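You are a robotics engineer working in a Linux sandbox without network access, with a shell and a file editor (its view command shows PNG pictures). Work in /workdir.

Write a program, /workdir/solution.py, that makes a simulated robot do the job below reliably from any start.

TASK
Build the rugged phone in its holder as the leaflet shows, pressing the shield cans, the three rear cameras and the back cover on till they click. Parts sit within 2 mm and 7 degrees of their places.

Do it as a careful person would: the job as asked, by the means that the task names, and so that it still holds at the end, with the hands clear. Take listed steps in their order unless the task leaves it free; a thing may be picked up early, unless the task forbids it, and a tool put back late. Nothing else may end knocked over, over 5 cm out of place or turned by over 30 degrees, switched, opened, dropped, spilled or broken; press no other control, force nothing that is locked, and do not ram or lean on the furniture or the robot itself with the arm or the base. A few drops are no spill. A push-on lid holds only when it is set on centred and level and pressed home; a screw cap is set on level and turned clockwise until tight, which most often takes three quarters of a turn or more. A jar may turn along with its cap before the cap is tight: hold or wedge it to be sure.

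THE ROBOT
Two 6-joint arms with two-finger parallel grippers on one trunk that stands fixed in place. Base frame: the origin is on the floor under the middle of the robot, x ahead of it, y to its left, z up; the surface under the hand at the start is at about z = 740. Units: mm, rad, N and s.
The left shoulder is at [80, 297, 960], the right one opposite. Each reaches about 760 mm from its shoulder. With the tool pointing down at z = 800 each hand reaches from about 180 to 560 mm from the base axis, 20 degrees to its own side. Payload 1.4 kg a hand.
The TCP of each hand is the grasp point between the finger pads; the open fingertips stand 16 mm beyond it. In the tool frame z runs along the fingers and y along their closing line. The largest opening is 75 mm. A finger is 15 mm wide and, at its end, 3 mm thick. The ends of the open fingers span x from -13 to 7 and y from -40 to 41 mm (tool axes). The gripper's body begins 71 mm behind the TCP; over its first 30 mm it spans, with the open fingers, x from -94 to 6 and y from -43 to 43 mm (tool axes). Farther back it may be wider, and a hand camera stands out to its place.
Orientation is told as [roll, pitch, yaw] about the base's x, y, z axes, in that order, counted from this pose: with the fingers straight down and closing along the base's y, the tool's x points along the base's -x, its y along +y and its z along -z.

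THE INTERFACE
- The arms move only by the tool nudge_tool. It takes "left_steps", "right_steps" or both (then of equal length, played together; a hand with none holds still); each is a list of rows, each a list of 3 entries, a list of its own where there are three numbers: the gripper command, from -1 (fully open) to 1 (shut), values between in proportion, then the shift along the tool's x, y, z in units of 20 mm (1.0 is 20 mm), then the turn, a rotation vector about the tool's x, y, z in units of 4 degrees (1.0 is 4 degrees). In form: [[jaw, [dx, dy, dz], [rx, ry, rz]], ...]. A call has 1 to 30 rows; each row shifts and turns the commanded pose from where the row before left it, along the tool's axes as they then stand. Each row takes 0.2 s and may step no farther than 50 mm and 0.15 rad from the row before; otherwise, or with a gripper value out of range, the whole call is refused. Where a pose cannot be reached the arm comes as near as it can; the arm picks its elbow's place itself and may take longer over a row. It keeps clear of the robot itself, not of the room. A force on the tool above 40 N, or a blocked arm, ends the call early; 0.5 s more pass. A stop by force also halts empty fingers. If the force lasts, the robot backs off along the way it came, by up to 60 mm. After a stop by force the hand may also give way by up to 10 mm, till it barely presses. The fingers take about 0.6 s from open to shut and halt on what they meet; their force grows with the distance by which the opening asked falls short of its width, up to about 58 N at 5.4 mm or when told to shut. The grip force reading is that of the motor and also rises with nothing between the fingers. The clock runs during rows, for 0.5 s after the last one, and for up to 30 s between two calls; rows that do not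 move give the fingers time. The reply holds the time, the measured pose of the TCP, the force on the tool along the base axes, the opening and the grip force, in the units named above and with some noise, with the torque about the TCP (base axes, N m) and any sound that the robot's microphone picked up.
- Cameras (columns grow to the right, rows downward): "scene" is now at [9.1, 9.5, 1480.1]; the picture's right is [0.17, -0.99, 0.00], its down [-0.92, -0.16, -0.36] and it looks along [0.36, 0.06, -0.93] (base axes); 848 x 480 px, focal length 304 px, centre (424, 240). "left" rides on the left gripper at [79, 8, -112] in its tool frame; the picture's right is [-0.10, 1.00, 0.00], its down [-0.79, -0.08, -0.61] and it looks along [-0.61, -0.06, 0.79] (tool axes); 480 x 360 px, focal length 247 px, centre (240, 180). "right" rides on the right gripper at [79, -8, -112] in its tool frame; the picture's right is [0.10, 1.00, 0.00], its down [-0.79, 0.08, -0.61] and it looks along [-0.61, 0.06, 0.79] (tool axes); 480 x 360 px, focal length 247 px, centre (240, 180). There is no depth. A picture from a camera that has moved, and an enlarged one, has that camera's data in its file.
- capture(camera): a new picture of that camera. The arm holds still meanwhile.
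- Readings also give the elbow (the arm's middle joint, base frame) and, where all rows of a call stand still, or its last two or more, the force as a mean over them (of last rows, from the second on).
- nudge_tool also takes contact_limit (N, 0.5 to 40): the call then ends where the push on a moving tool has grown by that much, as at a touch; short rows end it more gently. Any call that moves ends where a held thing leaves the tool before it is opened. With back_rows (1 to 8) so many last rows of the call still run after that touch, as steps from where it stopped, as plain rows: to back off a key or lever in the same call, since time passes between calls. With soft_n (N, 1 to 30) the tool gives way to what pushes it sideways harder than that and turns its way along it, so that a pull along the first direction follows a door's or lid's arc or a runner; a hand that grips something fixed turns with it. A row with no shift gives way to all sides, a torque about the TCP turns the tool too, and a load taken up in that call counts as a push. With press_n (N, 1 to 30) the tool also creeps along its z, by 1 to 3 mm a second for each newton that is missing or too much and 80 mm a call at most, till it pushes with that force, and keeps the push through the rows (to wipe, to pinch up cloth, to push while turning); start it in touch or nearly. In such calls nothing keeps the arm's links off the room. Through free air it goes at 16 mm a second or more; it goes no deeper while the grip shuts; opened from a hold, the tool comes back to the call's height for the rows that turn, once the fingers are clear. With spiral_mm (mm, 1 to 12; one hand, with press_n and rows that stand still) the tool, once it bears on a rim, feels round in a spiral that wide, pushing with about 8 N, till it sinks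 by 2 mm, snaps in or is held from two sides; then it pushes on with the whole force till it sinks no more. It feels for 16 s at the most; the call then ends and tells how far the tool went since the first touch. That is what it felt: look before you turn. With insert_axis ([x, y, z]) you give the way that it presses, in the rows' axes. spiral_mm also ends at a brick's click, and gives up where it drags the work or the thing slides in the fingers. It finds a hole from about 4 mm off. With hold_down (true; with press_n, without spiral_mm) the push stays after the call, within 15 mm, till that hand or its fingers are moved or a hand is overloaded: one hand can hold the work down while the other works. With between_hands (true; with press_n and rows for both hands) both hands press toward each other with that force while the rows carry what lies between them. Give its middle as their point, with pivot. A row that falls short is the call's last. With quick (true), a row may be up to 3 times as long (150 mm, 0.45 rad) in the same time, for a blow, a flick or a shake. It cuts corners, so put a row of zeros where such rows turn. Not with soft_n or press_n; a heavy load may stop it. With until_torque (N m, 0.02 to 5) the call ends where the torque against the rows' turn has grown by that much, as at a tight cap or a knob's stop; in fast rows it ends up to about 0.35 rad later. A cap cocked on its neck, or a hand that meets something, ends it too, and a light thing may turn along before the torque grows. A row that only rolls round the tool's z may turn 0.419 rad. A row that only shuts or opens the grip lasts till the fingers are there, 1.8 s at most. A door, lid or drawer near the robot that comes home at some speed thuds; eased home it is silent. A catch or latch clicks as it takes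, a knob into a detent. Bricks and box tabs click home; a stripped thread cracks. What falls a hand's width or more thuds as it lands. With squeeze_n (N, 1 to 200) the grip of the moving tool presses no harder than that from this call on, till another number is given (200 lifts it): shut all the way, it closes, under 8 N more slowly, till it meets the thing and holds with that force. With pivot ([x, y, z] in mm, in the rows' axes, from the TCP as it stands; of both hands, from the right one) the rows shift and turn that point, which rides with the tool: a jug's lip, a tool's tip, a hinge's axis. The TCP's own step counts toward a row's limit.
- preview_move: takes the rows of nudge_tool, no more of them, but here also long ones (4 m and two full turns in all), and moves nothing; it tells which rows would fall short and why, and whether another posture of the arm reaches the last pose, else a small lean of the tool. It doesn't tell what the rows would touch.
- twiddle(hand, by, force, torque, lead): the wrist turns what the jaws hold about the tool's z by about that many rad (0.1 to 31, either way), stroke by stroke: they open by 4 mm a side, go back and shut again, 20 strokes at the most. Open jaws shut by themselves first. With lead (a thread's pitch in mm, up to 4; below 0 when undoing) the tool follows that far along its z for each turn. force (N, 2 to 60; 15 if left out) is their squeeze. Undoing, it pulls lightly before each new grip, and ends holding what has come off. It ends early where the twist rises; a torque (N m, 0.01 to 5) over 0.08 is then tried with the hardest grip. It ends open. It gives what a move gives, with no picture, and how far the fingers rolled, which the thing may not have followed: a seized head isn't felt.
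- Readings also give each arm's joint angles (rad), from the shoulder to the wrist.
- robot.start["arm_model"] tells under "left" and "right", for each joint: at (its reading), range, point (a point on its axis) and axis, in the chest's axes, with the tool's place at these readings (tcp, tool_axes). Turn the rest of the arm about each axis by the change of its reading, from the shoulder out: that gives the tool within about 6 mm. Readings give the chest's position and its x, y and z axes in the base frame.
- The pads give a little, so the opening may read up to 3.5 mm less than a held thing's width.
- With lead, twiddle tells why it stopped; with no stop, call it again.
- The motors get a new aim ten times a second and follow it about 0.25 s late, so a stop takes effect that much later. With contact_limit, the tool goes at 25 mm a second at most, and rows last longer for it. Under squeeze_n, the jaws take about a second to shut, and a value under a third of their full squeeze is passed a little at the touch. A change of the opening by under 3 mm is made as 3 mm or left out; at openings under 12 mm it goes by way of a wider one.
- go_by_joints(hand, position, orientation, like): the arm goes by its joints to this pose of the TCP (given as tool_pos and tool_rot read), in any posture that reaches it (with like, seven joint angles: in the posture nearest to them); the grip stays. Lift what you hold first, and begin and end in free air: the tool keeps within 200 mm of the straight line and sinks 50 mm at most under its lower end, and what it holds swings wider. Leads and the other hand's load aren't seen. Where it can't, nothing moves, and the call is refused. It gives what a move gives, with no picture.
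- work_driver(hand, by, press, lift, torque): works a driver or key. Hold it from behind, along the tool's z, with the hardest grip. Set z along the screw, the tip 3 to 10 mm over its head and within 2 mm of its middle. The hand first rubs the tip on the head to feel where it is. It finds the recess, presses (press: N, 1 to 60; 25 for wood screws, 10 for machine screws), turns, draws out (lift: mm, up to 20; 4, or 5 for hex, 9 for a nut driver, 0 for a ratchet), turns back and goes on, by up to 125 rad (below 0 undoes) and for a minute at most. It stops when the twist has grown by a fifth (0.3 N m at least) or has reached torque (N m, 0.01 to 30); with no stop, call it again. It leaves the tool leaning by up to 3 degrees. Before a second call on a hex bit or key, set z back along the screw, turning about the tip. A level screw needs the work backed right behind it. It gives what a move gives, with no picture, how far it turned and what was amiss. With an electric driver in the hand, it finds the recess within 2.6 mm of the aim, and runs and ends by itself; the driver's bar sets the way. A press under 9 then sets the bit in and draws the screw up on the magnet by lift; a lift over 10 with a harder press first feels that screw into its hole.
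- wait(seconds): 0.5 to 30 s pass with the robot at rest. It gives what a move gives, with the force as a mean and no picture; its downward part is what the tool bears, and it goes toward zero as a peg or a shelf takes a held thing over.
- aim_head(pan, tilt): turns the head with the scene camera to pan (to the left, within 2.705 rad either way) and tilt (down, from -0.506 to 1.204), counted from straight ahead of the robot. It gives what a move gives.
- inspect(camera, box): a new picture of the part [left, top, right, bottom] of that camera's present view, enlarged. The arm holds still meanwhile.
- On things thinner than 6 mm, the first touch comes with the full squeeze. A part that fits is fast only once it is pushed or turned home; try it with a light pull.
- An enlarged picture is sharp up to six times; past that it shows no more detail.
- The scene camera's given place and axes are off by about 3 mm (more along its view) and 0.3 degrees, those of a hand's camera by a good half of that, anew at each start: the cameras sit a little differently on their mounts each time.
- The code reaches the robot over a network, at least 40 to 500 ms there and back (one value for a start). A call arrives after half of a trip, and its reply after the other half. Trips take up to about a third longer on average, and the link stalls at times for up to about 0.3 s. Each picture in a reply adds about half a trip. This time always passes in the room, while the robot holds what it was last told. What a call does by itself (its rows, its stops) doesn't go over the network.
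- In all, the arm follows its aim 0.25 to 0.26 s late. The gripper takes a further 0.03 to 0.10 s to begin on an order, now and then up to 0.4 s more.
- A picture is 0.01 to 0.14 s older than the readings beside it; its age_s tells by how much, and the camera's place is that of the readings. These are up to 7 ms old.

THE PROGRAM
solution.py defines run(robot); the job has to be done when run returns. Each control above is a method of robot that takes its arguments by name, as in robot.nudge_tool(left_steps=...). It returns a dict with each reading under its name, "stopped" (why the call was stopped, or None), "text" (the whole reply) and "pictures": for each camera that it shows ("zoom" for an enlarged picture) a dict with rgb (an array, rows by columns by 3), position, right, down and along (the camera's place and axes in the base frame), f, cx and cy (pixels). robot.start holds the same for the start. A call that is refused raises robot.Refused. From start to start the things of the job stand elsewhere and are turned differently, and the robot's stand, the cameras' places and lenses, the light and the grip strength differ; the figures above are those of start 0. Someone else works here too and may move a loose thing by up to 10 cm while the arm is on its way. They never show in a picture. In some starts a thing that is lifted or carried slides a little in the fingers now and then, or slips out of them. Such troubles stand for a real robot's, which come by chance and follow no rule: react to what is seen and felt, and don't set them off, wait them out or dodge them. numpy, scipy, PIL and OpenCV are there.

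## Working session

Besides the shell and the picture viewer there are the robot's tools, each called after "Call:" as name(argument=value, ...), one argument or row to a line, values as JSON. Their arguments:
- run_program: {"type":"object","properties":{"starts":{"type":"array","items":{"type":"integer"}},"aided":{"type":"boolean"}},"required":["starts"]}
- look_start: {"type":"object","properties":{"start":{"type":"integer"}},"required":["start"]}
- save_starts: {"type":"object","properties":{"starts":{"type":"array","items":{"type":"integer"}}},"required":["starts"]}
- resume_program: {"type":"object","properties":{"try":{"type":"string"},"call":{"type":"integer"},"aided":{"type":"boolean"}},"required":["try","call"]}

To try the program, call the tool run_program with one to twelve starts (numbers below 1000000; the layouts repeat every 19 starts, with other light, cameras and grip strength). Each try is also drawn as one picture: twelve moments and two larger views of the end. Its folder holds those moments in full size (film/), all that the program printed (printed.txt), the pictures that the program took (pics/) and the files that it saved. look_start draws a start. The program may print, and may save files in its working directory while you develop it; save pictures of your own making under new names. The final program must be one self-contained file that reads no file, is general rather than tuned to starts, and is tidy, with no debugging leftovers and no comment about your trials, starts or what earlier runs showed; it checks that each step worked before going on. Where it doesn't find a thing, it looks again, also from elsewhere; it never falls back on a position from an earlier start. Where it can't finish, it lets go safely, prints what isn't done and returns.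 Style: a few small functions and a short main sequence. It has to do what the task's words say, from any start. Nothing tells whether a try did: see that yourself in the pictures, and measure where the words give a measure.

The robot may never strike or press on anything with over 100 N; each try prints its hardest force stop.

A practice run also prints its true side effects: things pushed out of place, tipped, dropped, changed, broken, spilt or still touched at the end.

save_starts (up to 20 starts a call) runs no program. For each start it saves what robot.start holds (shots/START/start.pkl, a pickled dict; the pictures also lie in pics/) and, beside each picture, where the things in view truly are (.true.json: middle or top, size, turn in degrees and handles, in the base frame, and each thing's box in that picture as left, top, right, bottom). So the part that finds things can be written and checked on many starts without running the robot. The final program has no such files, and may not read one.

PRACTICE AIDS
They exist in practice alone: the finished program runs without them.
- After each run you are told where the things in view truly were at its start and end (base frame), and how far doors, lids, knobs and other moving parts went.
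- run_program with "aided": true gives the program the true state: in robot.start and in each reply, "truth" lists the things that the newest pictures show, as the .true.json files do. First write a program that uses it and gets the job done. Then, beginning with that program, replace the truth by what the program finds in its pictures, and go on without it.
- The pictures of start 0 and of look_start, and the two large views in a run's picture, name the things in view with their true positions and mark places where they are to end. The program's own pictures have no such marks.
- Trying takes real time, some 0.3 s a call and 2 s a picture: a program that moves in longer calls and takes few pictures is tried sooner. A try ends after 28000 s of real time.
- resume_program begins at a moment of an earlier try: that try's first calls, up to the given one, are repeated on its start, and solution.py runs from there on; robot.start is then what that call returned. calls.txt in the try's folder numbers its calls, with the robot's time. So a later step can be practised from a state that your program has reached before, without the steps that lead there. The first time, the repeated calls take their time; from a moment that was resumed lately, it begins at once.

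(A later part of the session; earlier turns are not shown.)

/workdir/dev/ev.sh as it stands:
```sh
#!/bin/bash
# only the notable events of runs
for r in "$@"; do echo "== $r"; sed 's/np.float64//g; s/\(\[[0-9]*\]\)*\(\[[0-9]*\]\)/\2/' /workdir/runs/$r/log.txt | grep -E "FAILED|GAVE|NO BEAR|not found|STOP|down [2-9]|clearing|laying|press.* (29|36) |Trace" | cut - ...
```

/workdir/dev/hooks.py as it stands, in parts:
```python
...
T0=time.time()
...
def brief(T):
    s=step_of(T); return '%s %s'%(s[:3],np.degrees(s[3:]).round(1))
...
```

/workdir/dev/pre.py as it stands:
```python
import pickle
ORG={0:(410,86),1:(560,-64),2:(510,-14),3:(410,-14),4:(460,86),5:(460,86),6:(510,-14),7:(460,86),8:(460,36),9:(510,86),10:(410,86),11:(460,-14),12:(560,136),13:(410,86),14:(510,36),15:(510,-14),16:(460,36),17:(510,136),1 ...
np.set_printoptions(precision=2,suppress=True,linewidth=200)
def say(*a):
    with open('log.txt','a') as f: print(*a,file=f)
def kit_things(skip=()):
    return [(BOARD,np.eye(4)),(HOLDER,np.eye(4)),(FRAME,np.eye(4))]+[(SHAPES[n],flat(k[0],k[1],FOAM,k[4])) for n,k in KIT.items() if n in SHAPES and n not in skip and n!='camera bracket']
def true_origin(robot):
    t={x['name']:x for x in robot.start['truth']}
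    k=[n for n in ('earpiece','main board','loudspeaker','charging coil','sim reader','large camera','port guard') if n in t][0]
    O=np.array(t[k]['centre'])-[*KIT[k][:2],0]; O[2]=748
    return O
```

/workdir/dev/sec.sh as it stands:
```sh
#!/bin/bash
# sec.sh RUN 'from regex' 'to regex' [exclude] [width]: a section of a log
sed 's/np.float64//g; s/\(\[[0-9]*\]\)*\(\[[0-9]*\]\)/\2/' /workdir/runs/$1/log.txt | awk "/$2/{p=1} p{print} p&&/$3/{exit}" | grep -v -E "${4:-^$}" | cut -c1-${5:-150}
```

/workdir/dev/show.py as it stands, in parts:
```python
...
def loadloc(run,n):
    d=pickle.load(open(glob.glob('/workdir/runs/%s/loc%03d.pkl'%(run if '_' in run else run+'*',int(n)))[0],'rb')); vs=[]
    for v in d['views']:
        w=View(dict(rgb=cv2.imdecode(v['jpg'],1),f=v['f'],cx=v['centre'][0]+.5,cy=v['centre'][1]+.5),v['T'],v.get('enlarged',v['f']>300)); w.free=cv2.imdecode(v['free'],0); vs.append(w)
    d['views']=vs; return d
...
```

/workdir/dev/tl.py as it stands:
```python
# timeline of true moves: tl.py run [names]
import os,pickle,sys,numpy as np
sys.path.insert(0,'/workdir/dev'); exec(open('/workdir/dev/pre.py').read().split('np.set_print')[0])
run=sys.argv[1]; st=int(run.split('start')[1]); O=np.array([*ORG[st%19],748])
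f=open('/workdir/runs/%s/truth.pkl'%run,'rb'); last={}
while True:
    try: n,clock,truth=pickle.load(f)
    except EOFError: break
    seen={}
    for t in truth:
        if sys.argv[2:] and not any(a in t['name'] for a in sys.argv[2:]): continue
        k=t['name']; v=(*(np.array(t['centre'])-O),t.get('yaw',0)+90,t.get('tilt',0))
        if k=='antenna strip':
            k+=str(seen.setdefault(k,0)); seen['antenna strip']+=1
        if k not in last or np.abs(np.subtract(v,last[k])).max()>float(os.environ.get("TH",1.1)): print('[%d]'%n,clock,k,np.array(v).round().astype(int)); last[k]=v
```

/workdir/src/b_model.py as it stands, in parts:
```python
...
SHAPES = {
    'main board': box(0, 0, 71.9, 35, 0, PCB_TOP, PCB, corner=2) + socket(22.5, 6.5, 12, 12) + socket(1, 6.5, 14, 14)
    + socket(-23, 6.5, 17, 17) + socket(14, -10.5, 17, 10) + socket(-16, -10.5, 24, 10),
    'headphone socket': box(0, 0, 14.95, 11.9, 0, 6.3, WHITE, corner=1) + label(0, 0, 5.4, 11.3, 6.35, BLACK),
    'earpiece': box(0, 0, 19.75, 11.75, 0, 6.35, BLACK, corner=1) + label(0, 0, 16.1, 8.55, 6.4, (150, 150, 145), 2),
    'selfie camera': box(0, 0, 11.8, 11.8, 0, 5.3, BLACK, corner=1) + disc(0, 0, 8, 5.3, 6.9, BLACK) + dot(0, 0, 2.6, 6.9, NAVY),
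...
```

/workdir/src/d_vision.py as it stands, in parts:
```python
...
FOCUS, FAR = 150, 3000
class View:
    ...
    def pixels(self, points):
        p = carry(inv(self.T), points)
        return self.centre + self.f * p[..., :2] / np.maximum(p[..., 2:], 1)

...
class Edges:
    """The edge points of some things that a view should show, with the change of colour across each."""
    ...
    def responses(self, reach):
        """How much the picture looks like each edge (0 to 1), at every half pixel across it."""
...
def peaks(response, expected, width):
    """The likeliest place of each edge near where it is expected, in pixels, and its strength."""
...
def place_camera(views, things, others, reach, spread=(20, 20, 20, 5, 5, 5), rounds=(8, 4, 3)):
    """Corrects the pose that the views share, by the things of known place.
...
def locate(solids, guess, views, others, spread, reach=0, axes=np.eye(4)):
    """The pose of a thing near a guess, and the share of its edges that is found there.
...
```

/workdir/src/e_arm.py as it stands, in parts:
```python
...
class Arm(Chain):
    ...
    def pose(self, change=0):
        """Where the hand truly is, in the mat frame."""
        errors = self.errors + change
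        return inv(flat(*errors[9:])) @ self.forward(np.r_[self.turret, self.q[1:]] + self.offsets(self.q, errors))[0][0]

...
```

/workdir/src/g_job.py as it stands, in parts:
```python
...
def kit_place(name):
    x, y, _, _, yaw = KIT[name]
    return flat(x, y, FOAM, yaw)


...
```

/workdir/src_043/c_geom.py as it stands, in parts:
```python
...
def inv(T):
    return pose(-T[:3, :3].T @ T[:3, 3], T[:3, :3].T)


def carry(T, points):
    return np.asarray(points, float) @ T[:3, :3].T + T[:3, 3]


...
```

Call:
run_program(
  starts=[38,32,31,23],
  aided=true,
)

```text
start 38: the program ran to its end; ended at 1569 s after 2188 calls; force stops 0; side effects: none; picture: runs/046_start38/film.png
truly, at the start (base frame, mm): earpiece middle [453.0, 311.0, 759.0], turned 0.0 degrees; selfie camera middle [453.0, 361.0, 759.0], turned -90.0 degrees; headphone socket middle [453.0, 408.0, 759.0], turned -90.0 degrees; loudspeaker middle [453.0, -169.0, 759.0], turned -90.0 degrees; vibration motor middle [453.0, -229.0, 759.0], turned -90.0 degrees; sim reader middle [388.0, -169.0, 759.0], turned 0.0 degrees; antenna strip middle [398.0, -229.0, 759.0], turned -90.0 degrees; antenna strip middle [353.0, -229.0, 759.0], turned -90.0 degrees; main board middle [413.0, 246.0, 758.0], turned -90.0 degrees; camera bracket middle [216.0, 283.0, 751.0], turned -20.0 degrees; charge port board middle [283.0, -169.0, 758.0], turned -90.0 degrees; port guard middle [283.0, -229.0, 759.0], turned -90.0 degrees; flat battery middle [423.0, -82.0, 760.0], turned -90.0 degrees; charging coil middle [288.0, -84.0, 758.0], turned -90.0 degrees; long shield can middle [383.0, 311.0, 758.0], turned -90.0 degrees; short shield can middle [383.0, 361.0, 758.0], turned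 0.0 degrees
truly, at the end (base frame, mm): rugged back cover middle [410.0, 86.0, 775.0], turned -90.0 degrees; phone job board middle [348.0, 86.0, 752.0], turned -90.0 degrees; rugged phone frame middle [410.0, 86.0, 767.0], turned -90.0 degrees

start 32: the program ran to its end; ended at 1700 s after 1593 calls; force stops 0; side effects: none; picture: runs/046_start32/film.png
truly, at the start (base frame, mm): earpiece middle [453.0, 311.0, 759.0], turned 0.0 degrees; selfie camera middle [453.0, 361.0, 759.0], turned -90.0 degrees; headphone socket middle [453.0, 408.0, 759.0], turned -90.0 degrees; loudspeaker middle [453.0, -169.0, 759.0], turned -90.0 degrees; vibration motor middle [453.0, -229.0, 759.0], turned -90.0 degrees; sim reader middle [388.0, -169.0, 759.0], turned 0.0 degrees; antenna strip middle [398.0, -229.0, 759.0], turned -90.0 degrees; antenna strip middle [353.0, -229.0, 759.0], turned -90.0 degrees; main board middle [413.0, 246.0, 758.0], turned -90.0 degrees; camera bracket middle [220.0, 344.0, 751.0], turned 178.0 degrees; charge port board middle [283.0, -169.0, 758.0], turned -90.0 degrees; port guard middle [283.0, -229.0, 759.0], turned -90.0 degrees; flat battery middle [423.0, -82.0, 760.0], turned -90.0 degrees; charging coil middle [288.0, -84.0, 758.0], turned -90.0 degrees; long shield can middle [383.0, 311.0, 758.0], turned -90.0 degrees; short shield can middle [383.0, 361.0, 758.0], turned 0.0 degrees
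truly, at the end (base frame, mm): rugged back cover middle [410.0, 86.0, 775.0], turned -90.0 degrees; phone job board middle [348.0, 86.0, 752.0], turned -90.0 degrees; rugged phone frame middle [410.0, 86.0, 767.0], turned -90.0 degrees

start 31: the program ran to its end; ended at 2000 s after 1020 calls; force stops 0; side effects: none; picture: runs/046_start31/film.png
truly, at the start (base frame, mm): earpiece middle [603.0, 361.0, 759.0], turned 0.0 degrees; selfie camera middle [603.0, 411.0, 759.0], turned -90.0 degrees; headphone socket middle [603.0, 458.0, 759.0], turned -90.0 degrees; loudspeaker middle [603.0, -119.0, 759.0], turned -90.0 degrees; vibration motor middle [603.0, -179.0, 759.0], turned -90.0 degrees; sim reader middle [538.0, -119.0, 759.0], turned 0.0 degrees; antenna strip middle [548.0, -179.0, 759.0], turned -90.0 degrees; antenna strip middle [503.0, -179.0, 759.0], turned -90.0 degrees; main board middle [563.0, 296.0, 758.0], turned -90.0 degrees; camera bracket middle [541.0, 451.0, 751.0], turned 120.0 degrees; charge port board middle [433.0, -119.0, 758.0], turned -90.0 degrees; port guard middle [433.0, -179.0, 759.0], turned -90.0 degrees; flat battery middle [573.0, -32.0, 760.0], turned -90.0 degrees; charging coil middle [438.0, -34.0, 758.0], turned -90.0 degrees; long shield can middle [533.0, 361.0, 758.0], turned -90.0 degrees; short shield can middle [533.0, 411.0, 758.0], turned 0.0 degrees
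truly, at the end (base frame, mm): rugged back cover middle [561.0, 136.0, 775.0], turned -90.0 degrees; phone job board middle [498.0, 136.0, 752.0], turned -90.0 degrees; rugged phone frame middle [561.0, 136.0, 767.0], turned -90.0 degrees

start 23: the program ran to its end; ended at 1164 s after 741 calls; force stops 1, the hardest at 40 N; side effects: none; picture: runs/046_start23/film.png
truly, at the start (base frame, mm): earpiece middle [503.0, 311.0, 759.0], turned 0.0 degrees; selfie camera middle [503.0, 361.0, 759.0], turned -90.0 degrees; headphone socket middle [503.0, 408.0, 759.0], turned -90.0 degrees; loudspeaker middle [503.0, -169.0, 759.0], turned -90.0 degrees; vibration motor middle [503.0, -229.0, 759.0], turned -90.0 degrees; sim reader middle [438.0, -169.0, 759.0], turned 0.0 degrees; antenna strip middle [448.0, -229.0, 759.0], turned -90.0 degrees; antenna strip middle [403.0, -229.0, 759.0], turned -90.0 degrees; main board middle [463.0, 246.0, 758.0], turned -90.0 degrees; camera bracket middle [379.0, 231.0, 753.0], turned 175.0 degrees; charge port board middle [333.0, -169.0, 758.0], turned -90.0 degrees; port guard middle [333.0, -229.0, 759.0], turned -90.0 degrees; flat battery middle [473.0, -82.0, 760.0], turned -90.0 degrees; charging coil middle [338.0, -84.0, 758.0], turned -90.0 degrees; long shield can middle [433.0, 311.0, 758.0], turned -90.0 degrees; short shield can middle [433.0, 361.0, 758.0], turned 0.0 degrees
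truly, at the end (base frame, mm): rugged back cover middle [460.0, 86.0, 775.0], turned -90.0 degrees; phone job board middle [398.0, 86.0, 752.0], turned -90.0 degrees; rugged phone frame middle [460.0, 86.0, 767.0], turned -90.0 degrees
```

```bash
cd /workdir && N=40 dev/ev.sh 046_start38 046_start32 046_start31 046_start23; for r in 38 32 31 23; do echo $r; grep -E "DONE" runs/046_start$r/log.txt | tail -1; grep -E "^tips|press" runs/046_start$r/log.txt | cut -c1-60 | tr '\n' ';'; echo; done
```

```text
== 046_start38
FAILED camera bracket the robot's body is in the way [('left', 57.4), ('right', 75.0)] False
FAILED camera bracket the robot's body is in the way [('left', 75.0), ('right', 75.0)] False
STOP the arm fell short [ 1.2 -1.  -0.9] 56.9 chest axes: [[1.0, 0.0, 0.0], [0.0, 1.0, 0.0], [0.0, 0.0, 1.0]]
FAILED camera bracket the arm fell short [('left', 75.0), ('right', 56.9)] False
STOP the arm fell short [ 0.5 -0.9 -1.8] 56.9 chest axes: [[1.0, 0.0, 0.0], [0.0, 1.0, 0.0], [0.0, 0.0, 1.0]]
  not found: the arm fell short
STOP the arm fell short [ 2.6 -1.2 -2.6] 57.0 chest axes: [[1.0, 0.0, 0.0], [0.0, 1.0, 0.0], [0.0, 0.0, 1.0]]
  not found: the arm fell short
STOP the arm fell short [ 2.3 -6.4 -1.7] 57.0 chest axes: [[1.0, 0.0, 0.0], [0.0, 1.0, 0.0], [0.0, 0.0, 1.0]]
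  not found: the arm fell short
  down 2 rim 6.6 1.7 [0.79 0.71] [0.09 0.23 6.33] [ 0.1 -0.2 -0.2] F [-1.4 -0.8  7.9]  width 49.4
  down 3 rim 6.6 1.7 [0.78 0.71] [0.42 1.01 6.49] [ 0.4 -0.1 -0.1] F [2.3 1.5 9.8]  width 49.4
  down 4 rim 6.6 1.7 [0.78 0.7 ] [-0.02  0.02  6.38] [ 0.  -0.1 -0.1] F [2.5 2.7 8.8]  width 49.4
FAILED port guard the port guard does not seat [('left', 75.0), ('right', 49.4)] True
  laying aside port guard 0.22263450834879406 [-100.  -60.    0.]
STOP stopped in row 4 (right hand): the held thing left the tool; the commanded pose is now the measured one [3.4 3.  0.2] 5.0 sto
FAILED battery stopped in row 4 (right hand): the held thing left the tool; the commanded pose is now the measured one [('left', 2
  press left 29 True [-0.4 -0.7  8.3]
== 046_start32
NO BEARINGS 0
FAILED camera bracket the hand camera finds no bearings [('left', 74.9), ('right', 74.9)] False
  down 2 rim 6.6 1.7 [0.7  0.63] [0.24 0.87 6.02] [ 0.4 -0.3 -0. ] F [ 1.9  4.  10.1]  width 49.3
  down 3 rim 6.6 1.7 [0.71 0.65] [-0.47 -0.07  5.83] [ 0.   0.  -0.1] F [-1.6 -0.5  7.8]  width 49.3
STOP stopped in row 11 (right hand): the held thing left the tool; the commanded pose is now the measured one [0.9 0.9 0.7] 33.9 s
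FAILED port guard stopped in row 11 (right hand): the held thing left the tool; the commanded pose is now the measured one [('left
  laying aside port guard 0.22263450834879406 [-140. -100.    0.]
  not found: this is not the port guard
== 046_start31
  down 2 rim 2.5 2.3 [0.76 0.61] [ 0.07 -0.5   2.5 ] [-0.6  0.   0.1] F [-0.7  0.1  6.6]  width 8.9
FAILED long shield can the long shield can does not seat [('left', 8.9), ('right', 75.1)] True
  laying aside long shield can 2.7736549165120596 [-80. 120.   0.]
== 046_start23
STOP stopped in row 3 (left hand): the force on the tool passed its limit at 40 N (the readings are from after the stop); the comm
FAILED camera bracket stopped in row 3 (left hand): the force on the tool passed its limit at 40 N (the readings are from after th
38
DONE back cover 1494
tips right 0.003 [-0.45  0.5   0.12];tips right 0.005 [-0.4   0.49  0.04];tips left 0.068 [-1.4   1.46 -0.36];tips left 0.079 [-1.37  1.49 -0.41];  press left 15 True [-1.8  1.1  7.1];  press left 15 True [-2.7  1.2  6.6];  press left 15 True [ 0.1 -0.1  6.5];  press left 15 True [ 0.8 -0.7  7.6];  press left 15 True [-2.2  0.1  6.8];  press left 15 False [-0.1 -0.2  7.7];  press left 22 False [-2.8  1.5  6.2];  press left 29 True [-0.4 -0.7  8.3];
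32
DONE back cover 1518
tips right 0.04 [-0.49  0.12 -1.11];tips right 0.032 [-0.49  0.12 -1.09];tips left 0.003 [-3.1  -0.73  0.76];tips left 0.007 [-3.08 -0.73  0.73];  press left 15 True [ 1.6 -1.3  7. ];  press left 15 True [-0.9  0.6  7.6];  press left 15 True [ 1.8 -2.   6.9];  press left 15 True [-0.2  0.2  7.5];  press left 15 True [-2.9  1.3  6.5];  press left 15 False [ 3.  -0.9  7.2];  press left 22 True [-2.9  1.2  5.5];
31
DONE back cover 1778
tips right 0.028 [ 0.38  1.2  -1.94];tips right 0.025 [ 0.4   1.19 -1.96];tips left 0.056 [-0.92  0.64 -0.77];tips left 0.072 [-0.86  0.66 -0.86];  press left 15 True [ 2.6 -0.5  5.1];  press left 15 True [-2.5 -0.2  6.3];  press left 15 True [-0.3  0.   7.8];  press left 15 True [-3.3 -0.8  7. ];  press left 15 True [-1.8  0.6  6.3];
23
DONE back cover 1086
tips right 0.032 [-2.   -0.61 -1.44];tips right 0.024 [-1.99 -0.6  -1.43];tips left 0.017 [-0.28 -2.05 -1.59];tips left 0.014 [-0.16 -2.06 -1.75];  press left 15 True [-0.9 -0.2  6.9];  press left 15 True [-4.6  0.7  5.4];  press left 15 True [ 0.8 -1.3  8.1];  press left 15 True [-4.1  1.2  4.7];  press left 15 True [-1.4  0.   6.1];  press left 15 True [-1.2  0.7  7.1];
```

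View /workdir/runs/046_start38/film.png

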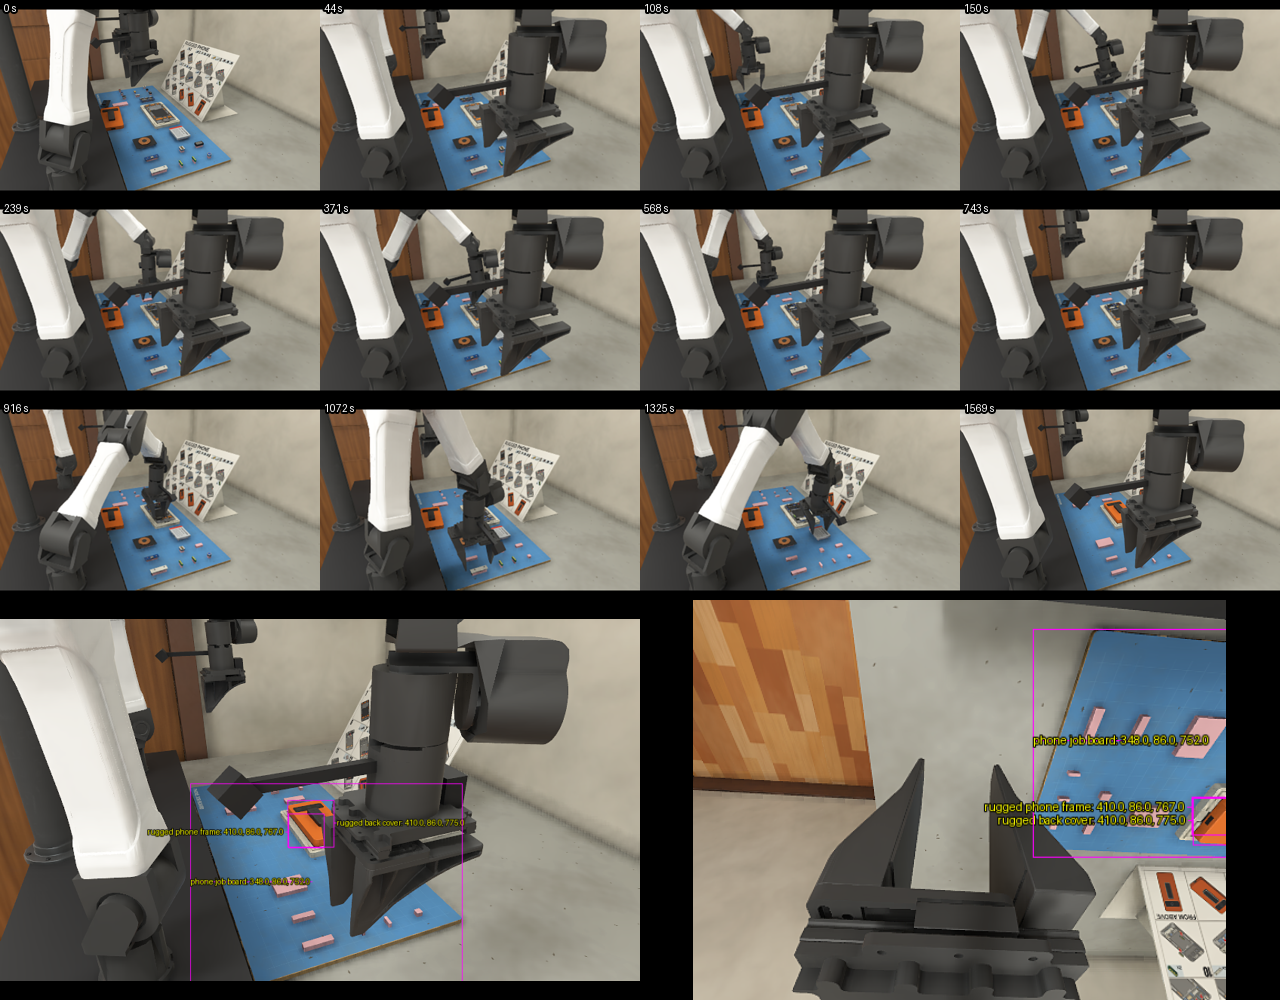

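```bash
cd /workdir && dev/sec.sh 046_start38 'DONE charge port' 'DONE port guard' 'settle [1-9]' 140; echo; dev/sec.sh 046_start32 'DONE charge port' 'DONE port guard' 'settle' 140; python3 dev/tl.py 046_start32 'port guard' | head -30
```

```text
DONE charge port board 996
port guard right 90 5 cost 0.2 [(22.0), (12.0)]  clock 1062.5
[83]    see [0.9  0.71] 0.89 [ 0.87 -0.67 -0.  ] [-0.1 -0.   0.1]
    settle 0 [ 1.29  2.54 11.46]
[84]    see [0.91 0.63] 0.86 [-0.32 -0.28  0.  ] [-0.   0.   0.1]
    settle 0 [ 0.63 -1.07 -0.56]
[85]    see [0.93 0.63] 0.84 [-0.11 -0.01  0.  ] [-0.1 -0.  -0.1]
    settle 0 [-0.01  0.27 -0.48]
  gripped 49.4 of 50 in hand [ 0.14 -0.26  0.36] [0.16 0.03 0.07]
    settle 0 [-1.18 -1.62  9.35]
  down 0 rim 6.6 1.7 [0.77 0.69] [0.34 0.45 6.28] [ 0.3 -0.3 -0.1] F [2.  2.1 9.3]  width 49.4
    settle 0 [ 0.44 -0.32 -3.78]
  down 1 rim 6.6 1.7 [0.77 0.7 ] [0.78 1.26 6.39] [ 0.4 -0.3 -0.1] F [1.2 1.2 8.9]  width 49.4
    settle 0 [ 1.25 -0.77 -3.67]
  down 2 rim 6.6 1.7 [0.79 0.71] [0.09 0.23 6.33] [ 0.1 -0.2 -0.2] F [-1.4 -0.8  7.9]  width 49.4
    settle 0 [ 0.23 -0.08 -3.72]
  down 3 rim 6.6 1.7 [0.78 0.71] [0.42 1.01 6.49] [ 0.4 -0.1 -0.1] F [2.3 1.5 9.8]  width 49.4
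    settle 0 [ 1.   -0.42 -3.57]
  down 4 rim 6.6 1.7 [0.78 0.7 ] [-0.02  0.02  6.38] [ 0.  -0.1 -0.1] F [2.5 2.7 8.8]  width 49.4
FAILED port guard the port guard does not seat [('left', 75.0), ('right', 49.4)] True
  laying aside port guard 0.22263450834879406 [-100.  -60.    0.]
    settle 0 [-0.62 -2.34  3.04]
  down 0 rim 0.0 1.7 [0.78 0.74] [0.41 1.16 1.41] [-0.2  0.  -0.1] F [-0.6 -0.4  6.4]  width 49.4
[90]   examined port guard [0.92 0.   0.77 0.  ] [-96.74 -61.61  -0.51] -105.0 lean 0.5 evidence 0.66 ground [0. 0.]
[91]   level 0.84 [-96.96 -61.59  -0.11] -105.0
AGAIN port guard [-96.96  12.51 -18.96] [   0.3    0.  -105. ]
port guard left 0 5 cost 0.2 [(22.0), (12.0)]  clock 885.9
[92]    see [0.73 0.74] 0.95 [0.01 0.02 0.01] [ 0.  -0.6 -0.2]
    settle 0 [-1.22  0.81 14.94]
[93]    see [0.76 0.73] 0.93 [-0.05 -0.11  0.  ] [ 0.  -0.2  0. ]
    settle 0 [1.46 0.25 0.2 ]
[94]    see [0.75 0.73] 0.94 [ 0.1   0.09 -0.  ] [0. 0. 0.]
    settle 0 [ 0.1  -0.18 -0.2 ]
  gripped 13.0 of 14 in hand [-1.22 -0.85  0.14] [0.01 0.12 0.05]
    settle 0 [-0.19  1.92  5.76]
  down 0 rim 6.6 1.7 [0.77 0.67] [0.08 0.24 0.38] [-0.5  0.1  0.2] F [-0.9  0.3  7.2]  width 13.0
[95]    see [0.76 0.67] 0.85 [ 0.33 -0.11  0.19] [-0.2 -2.1 -0.1] | 0.94 [ 0.73 -0.13  0.28] [-0.2 -0.5 -0.2]
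  left [0.41 0.13 0.19] [-0.2 -2.1  0.1]
DONE port guard 1170

DONE charge port board 1013
port guard right 90 5 cost 0.2 [(22.0), (12.0)]  clock 1102.9
[75]    see [0.78 0.65] 0.93 [ 0.18 -0.65 -0.  ] [ 0.2 -0.   0.2]
[76]    see [0.79 0.59] 0.86 [ 0.31 -0.31  0.  ] [0.1 0.  0. ]
[77]    see [0.8  0.59] 0.82 [-0.29 -0.06  0.  ] [ 0.  0. -0.]
[78]    see [0.83 0.76] 0.65 [ 0.31  0.47 -0.01] [-0.3  0.  -0. ]
  gripped 49.3 of 50 in hand [ 0.16 -0.06 -0.27] [ 0.02  0.55 -0.03]
  down 0 rim 6.6 1.7 [0.71 0.63] [0.8  1.29 6.12] [ 0.3 -0.4  0.1] F [0.4 0.9 8.3]  width 49.3
  down 1 rim 6.6 1.7 [0.74 0.63] [-1.38 -0.56  5.83] [-0.4  0.   0.3] F [-1.1  0.5  8.6]  width 49.3
  down 2 rim 6.6 1.7 [0.7  0.63] [0.24 0.87 6.02] [ 0.4 -0.3 -0. ] F [ 1.9  4.  10.1]  width 49.3
  down 3 rim 6.6 1.7 [0.71 0.65] [-0.47 -0.07  5.83] [ 0.   0.  -0.1] F [-1.6 -0.5  7.8]  width 49.3
STOP stopped in row 11 (right hand): the held thing left the tool; the commanded pose is now the measured one [0.9 0.9 0.7] 33.9 stopped in 
FAILED port guard stopped in row 11 (right hand): the held thing left the tool; the commanded pose is now the measured one [('left', 58.4), 
  laying aside port guard 0.22263450834879406 [-140. -100.    0.]
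[83]   examined port guard [0. 0. 0. 0.] [-136.14  -97.21   -6.81] 0.3 lean 0.6 evidence 0.0 ground [0. 0.]
  not found: this is not the port guard
[84]  search port guard [-142.41 -102.47    0.  ] 0.374 [  8.36 -78.62   0.  ] 0
[89]   examined port guard [0.71 0.09 0.6  0.05] [  1.01 -70.16  21.31] 0.4 lean 17.2 evidence 0.78 ground [16.9 25.4]
AGAIN port guard [1.01 3.94 2.46] [-17.2   0.1   0.5]
port guard left 270 20 cost 1.61 [(12.0), (12.0)]  clock 1318.0
[90]    see [0.75 0.69] 0.4 [-0.54  0.12 -0.  ] [-0.  -0.   0.2] ev 0.68
[91]    see [0.77 0.69] 0.37 [ 0.09 -0.01  0.  ] [-0.  -0.   0.1] | 0.48 [ 0.12 -2.05  0.02] [-0.5 -0.1 -0.1] ev 0.51
  gripped 49.3 of 50 in hand [1.   0.41 0.  ] [ 0.18 -0.18 -0.1 ]
  down 0 rim 6.6 1.7 [0.68 0.68] [-0.57  0.36  0.01] [-0.   0.2  0. ] F [-1.2  0.7  4.6]  width 49.3
[92]    see [0.72 0.67] 0.63 [-0.15 -0.23  0.15] [ 1.6  0.7 -1. ]
  left [-0.71  0.13  0.15] [ 1.6  0.7 -1. ]
DONE port guard 1216
[0] None port guard [-127 -315   11    0    0]
[78] None port guard [  1 -72  41   0   1]
[78] None port guard [  1 -71  26   0   1]
[78] None port guard [ -1 -73  26   0   0]
[78] None port guard [  0 -71  26   0   1]
[78] None port guard [  0 -70  25   1  26]
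[91] None port guard [ -1 -75  35   0   9]
[91] None port guard [ -1 -74  23   0   9]
[91] None port guard [ -1 -74  22   0   0]
```

```bash
cd /workdir && python3 dev/tl.py 046_start38 'port guard' 'charge port board' | head -30; cat dev/show.py; python3 dev/show.py 046_start38 83 85 93 95
```

```text
[0] None charge port board [-127 -255   10    0    0]
[0] None port guard [-127 -315   11    0    0]
[81] None charge port board [  1 -73  37   0   1]
[81] None charge port board [  0 -72  29   0   1]
[81] None charge port board [  0 -75  20   0   0]
[85] None port guard [  2 -74  39   0   1]
[85] None port guard [  0 -72  26   0   1]
[85] None port guard [-100  -63    8  255    0]
[85] None port guard [-98 -61   3 255   0]
[94] None port guard [  1 -73  38   0   0]
[94] None port guard [  1 -74  22   0   1]
# usage: show.py run n1 n2 ... : draws the located part in the saved views
exec(open('/workdir/dev/lib.py').read())
def loadloc(run,n):
    d=pickle.load(open(glob.glob('/workdir/runs/%s/loc%03d.pkl'%(run if '_' in run else run+'*',int(n)))[0],'rb')); vs=[]
    for v in d['views']:
        w=View(dict(rgb=cv2.imdecode(v['jpg'],1),f=v['f'],cx=v['centre'][0]+.5,cy=v['centre'][1]+.5),v['T'],v.get('enlarged',v['f']>300)); w.free=cv2.imdecode(v['free'],0); vs.append(w)
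    d['views']=vs; return d
if __name__=='__main__':
    ims=[]; a=sys.argv[2:]; wide='-w' in a; plain='-p' in a; env='-e' in a
    for n in [x for x in a if x[0]!='-']:
        d=loadloc(sys.argv[1],n)
        for v in d['views'] if wide else d['views'][-1:]:
            es=[] if plain else [Edges(v,[(SHAPES[d['name'][0]],d['T'])],d['others'])]+([Edges(v,d['others'],[(SHAPES[d['name'][0]],d['T'])])] if env else [])
            im=draw(v,es,s=640/v.rgb.shape[1]); cv2.putText(im,'%s %s %.2f'%(n,d['name'][0],d['share']),(5,18),0,.6,(0,255,255),2); ims.append(im)
    sheet(ims,min(len(ims),2 if len(ims)<5 else 3),'/workdir/v/a.png')
```

View /workdir/v/a.png

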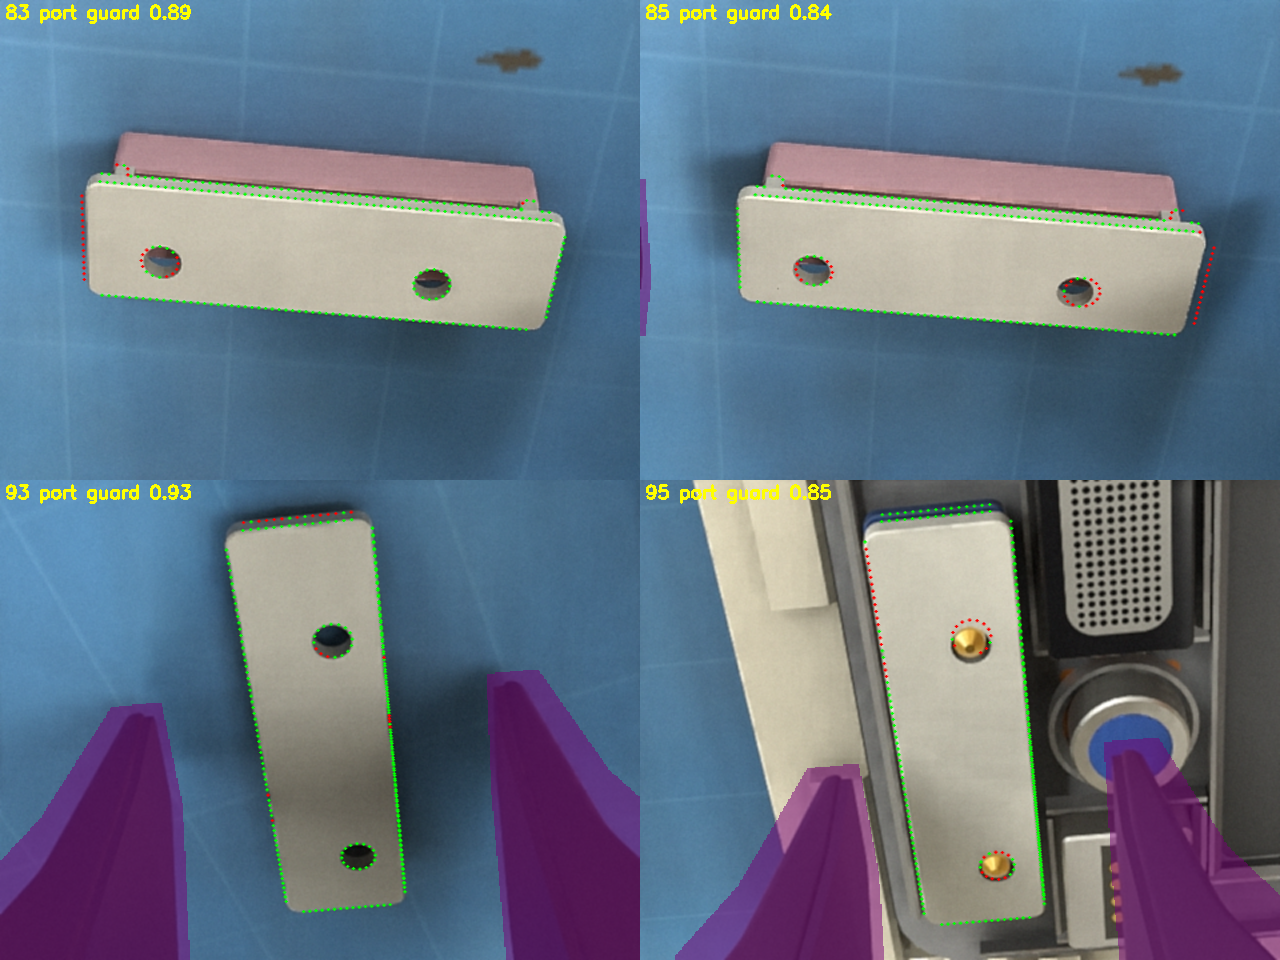

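```bash
cd /workdir && python3 dev/show.py 046_start38 83 85 -w -e
```

```text
(no output)
```

View /workdir/v/a.png

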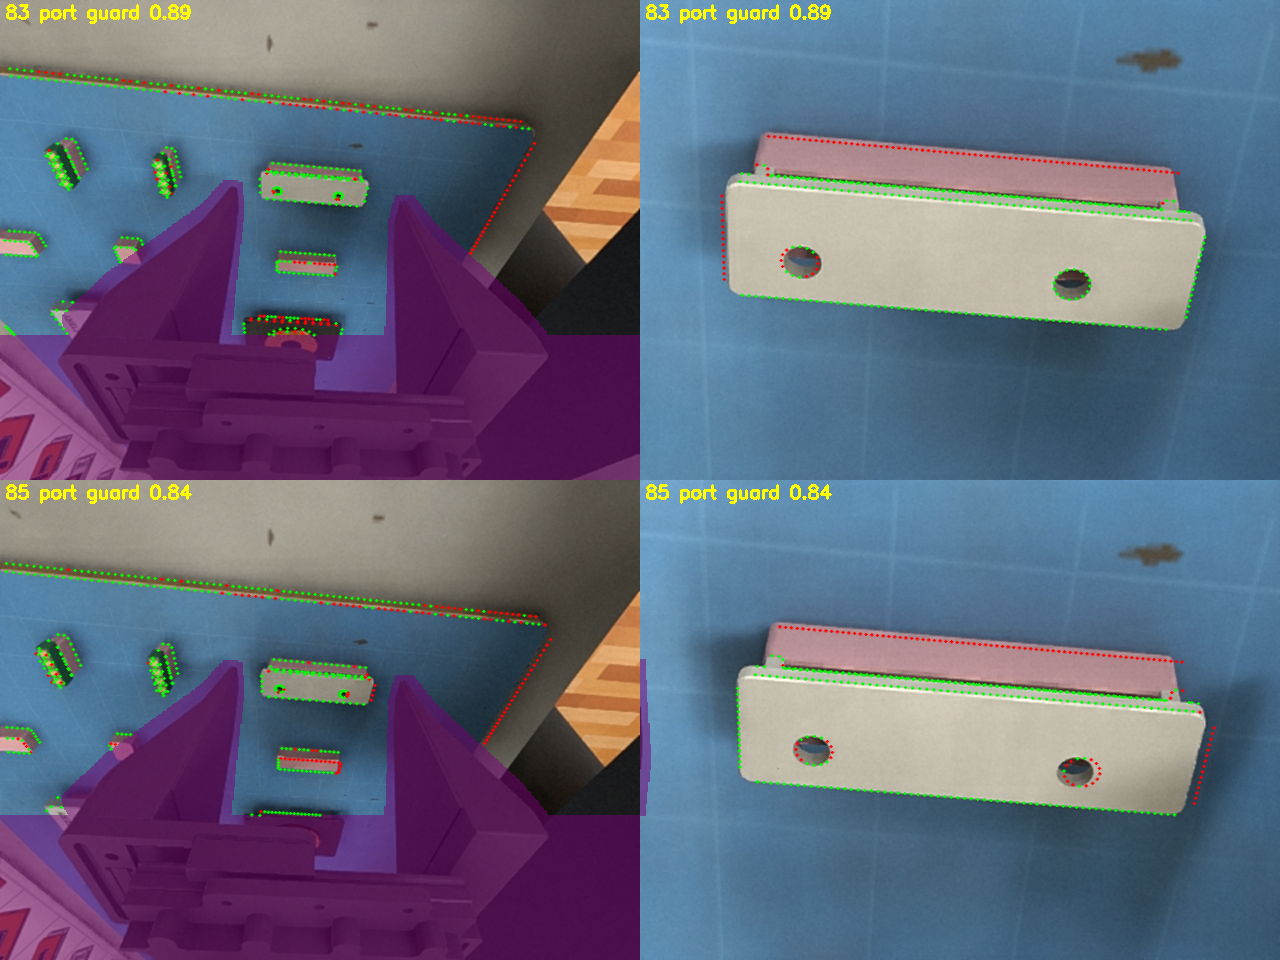

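```bash
cd /workdir && cat > dev/t36.py <<'E'
exec(open('/workdir/dev/show.py').read().split("if __name__")[0])
import copy
def redo(d,things,others,rounds=(8,5,3),pre=None):
    vs=[copy.copy(v) for v in d['views']]; T0=vs[0].T
    if pre is not None:
        for v in vs: v.T=pre
    sh,cov=place_camera(vs,things,others,0,rounds=rounds)
    f=lambda T:carry(T,(0,0,FOCUS))
    return '%.2f d %s sd %s'%(sh,f(vs[0].T)-f(T0),np.sqrt(np.diag(cov))[:3]),vs[0].T
if __name__=='__main__':
  for n in sys.argv[2:]:
    d=loadloc(sys.argv[1],n); name=d['name'][0]; part=[(SHAPES[name],d['T'])]
    print(n,name,'env',redo(d,d['others'],part)[0])
    t,T=redo(d,d['others']+part,[],(8,5,3,3)); print('   with part',t)
    print('   env from there',redo(d,d['others'],part,(3,3),T)[0])
    print('   part free z',brief(inv(d['T'])@_l(SHAPES[name],d['T'],d['views'],d['others'],(3,3,3,.3,.3,8))[0]) if (_l:=locate) else '')
E
python3 dev/t36.py 046_start38 83 84 85 93; python3 dev/t36.py 046_start32 75 76 77 78
```

```text
83 port guard env 0.70 d [ 0.77  1.08 -2.3 ] sd [0.32 0.11 0.39]
   with part 0.79 d [-0.04 -0.14 -0.07] sd [0.07 0.04 0.23]
   env from there 0.71 d [ 0.64  1.05 -2.19] sd [0.31 0.11 0.39]
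   part free z [-0.22  0.76 -1.05] [ 0.1 -0.  -0. ]
84 port guard env 0.63 d [ 1.15  1.87 -2.59] sd [0.3  0.08 0.42]
   with part 0.75 d [ 0.13  0.33 -0.46] sd [0.07 0.04 0.29]
   env from there 0.67 d [ 1.53  1.39 -1.98] sd [0.36 0.08 0.41]
   part free z [ 0.28  1.47 -1.8 ] [ 0.2 -0.   0. ]
85 port guard env 0.65 d [ 1.08  1.51 -2.13] sd [0.32 0.08 0.43]
   with part 0.77 d [ 0.11  0.47 -0.65] sd [0.07 0.04 0.27]
   env from there 0.69 d [ 1.16  1.14 -1.64] sd [0.36 0.08 0.42]
   part free z [ 0.41  1.66 -2.06] [ 0.4 -0.  -0. ]
93 port guard env 0.76 d [ 0.23 -0.42 -0.17] sd [0.14 0.12 0.19]
   with part 0.81 d [ 0.01  0.01 -0.04] sd [0.02 0.04 0.11]
   env from there 0.76 d [ 0.23 -0.42 -0.17] sd [0.14 0.12 0.19]
   part free z [-0.01  0.    0.04] [ 0. -0.  0.]
75 port guard env 0.65 d [ 1.23  1.56 -2.86] sd [0.35 0.12 0.45]
   with part 0.71 d [-0.04  0.08 -0.24] sd [0.07 0.05 0.24]
   env from there 0.65 d [ 1.18  1.39 -2.55] sd [0.36 0.12 0.46]
   part free z [-0.01  0.1  -0.13] [ 0.1 -0.  -0. ]
76 port guard env 0.59 d [ 1.26  1.99 -2.59] sd [0.31 0.07 0.43]
   with part 0.69 d [ 0.13  0.5  -0.62] sd [0.09 0.04 0.33]
   env from there 0.59 d [ 1.25  1.93 -2.52] sd [0.32 0.08 0.44]
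   part free z [ 0.19  1.21 -1.45] [ 0.2 -0.  -0. ]
77 port guard env 0.59 d [ 1.29  1.68 -2.2 ] sd [0.32 0.08 0.45]
   with part 0.71 d [ 0.12  0.48 -0.6 ] sd [0.08 0.04 0.32]
   env from there 0.61 d [ 1.21  1.51 -2.  ] sd [0.33 0.08 0.45]
   part free z [ 0.39  1.56 -1.88] [ 0.2 -0.   0. ]
78 port guard env 0.58 d [ 1.05  1.3  -2.25] sd [0.32 0.08 0.45]
   with part 0.65 d [-0.11  0.51 -0.56] sd [0.11 0.04 0.25]
   env from there 0.70 d [-0.75 -0.25  0.88] sd [0.3  0.12 0.42]
   part free z [ 0.42  1.5  -1.86] [ 0.4 -0.1 -0. ]
```

```bash
cd /workdir && cat > dev/t37.py <<'E'
exec(open('/workdir/dev/t36.py').read().split("if __name__=='__main__':\n  for")[0])
d=loadloc(sys.argv[1],sys.argv[2]); name=d['name'][0]
T=locate(SHAPES[name],d['T'],d['views'],d['others'],(3,3,3,.3,.3,8))[0]
fix=pose(kit_place(name)[:3,3]-T[:3,3]); print(fix[:3,3])
for v in d['views']: v.T=fix@v.T
part=[(SHAPES[name],kit_place(name))]
# rotation from everything, keeping the focus
sh,cov=place_camera(d['views'],d['others']+part,[],0,spread=(.3,.3,.05,2,2,2),rounds=(3,3)); print(sh)
v=d['views'][0]; e=Edges(v,d['others']+part)
f,st=peaks(e.responses(4),np.zeros(len(e.points)),2.0)
s=4; im=cv2.resize(np.clip(v.rgb*1.3,0,255).astype(np.uint8)[...,::-1],None,fx=s,fy=s,interpolation=cv2.INTER_CUBIC)
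for p,n,ff,ss in zip(v.pixels(e.points),e.normal,f,st):
    a=(p+.5)*s-.5; b=a+n*ff*s*3
    cv2.circle(im,tuple(np.rint(a).astype(int)),1,(0,255,0) if ss>.35 else (0,0,255),-1)
    if ss>.35: cv2.line(im,tuple(np.rint(a).astype(int)),tuple(np.rint(b).astype(int)),(0,255,255),1)
cv2.imwrite('/workdir/v/a.png',im[120:1000,:1750])
E
python3 dev/t37.py 046_start38 85
```

```text
[-0.84 -0.68  2.06]
0.8165548098434005
```

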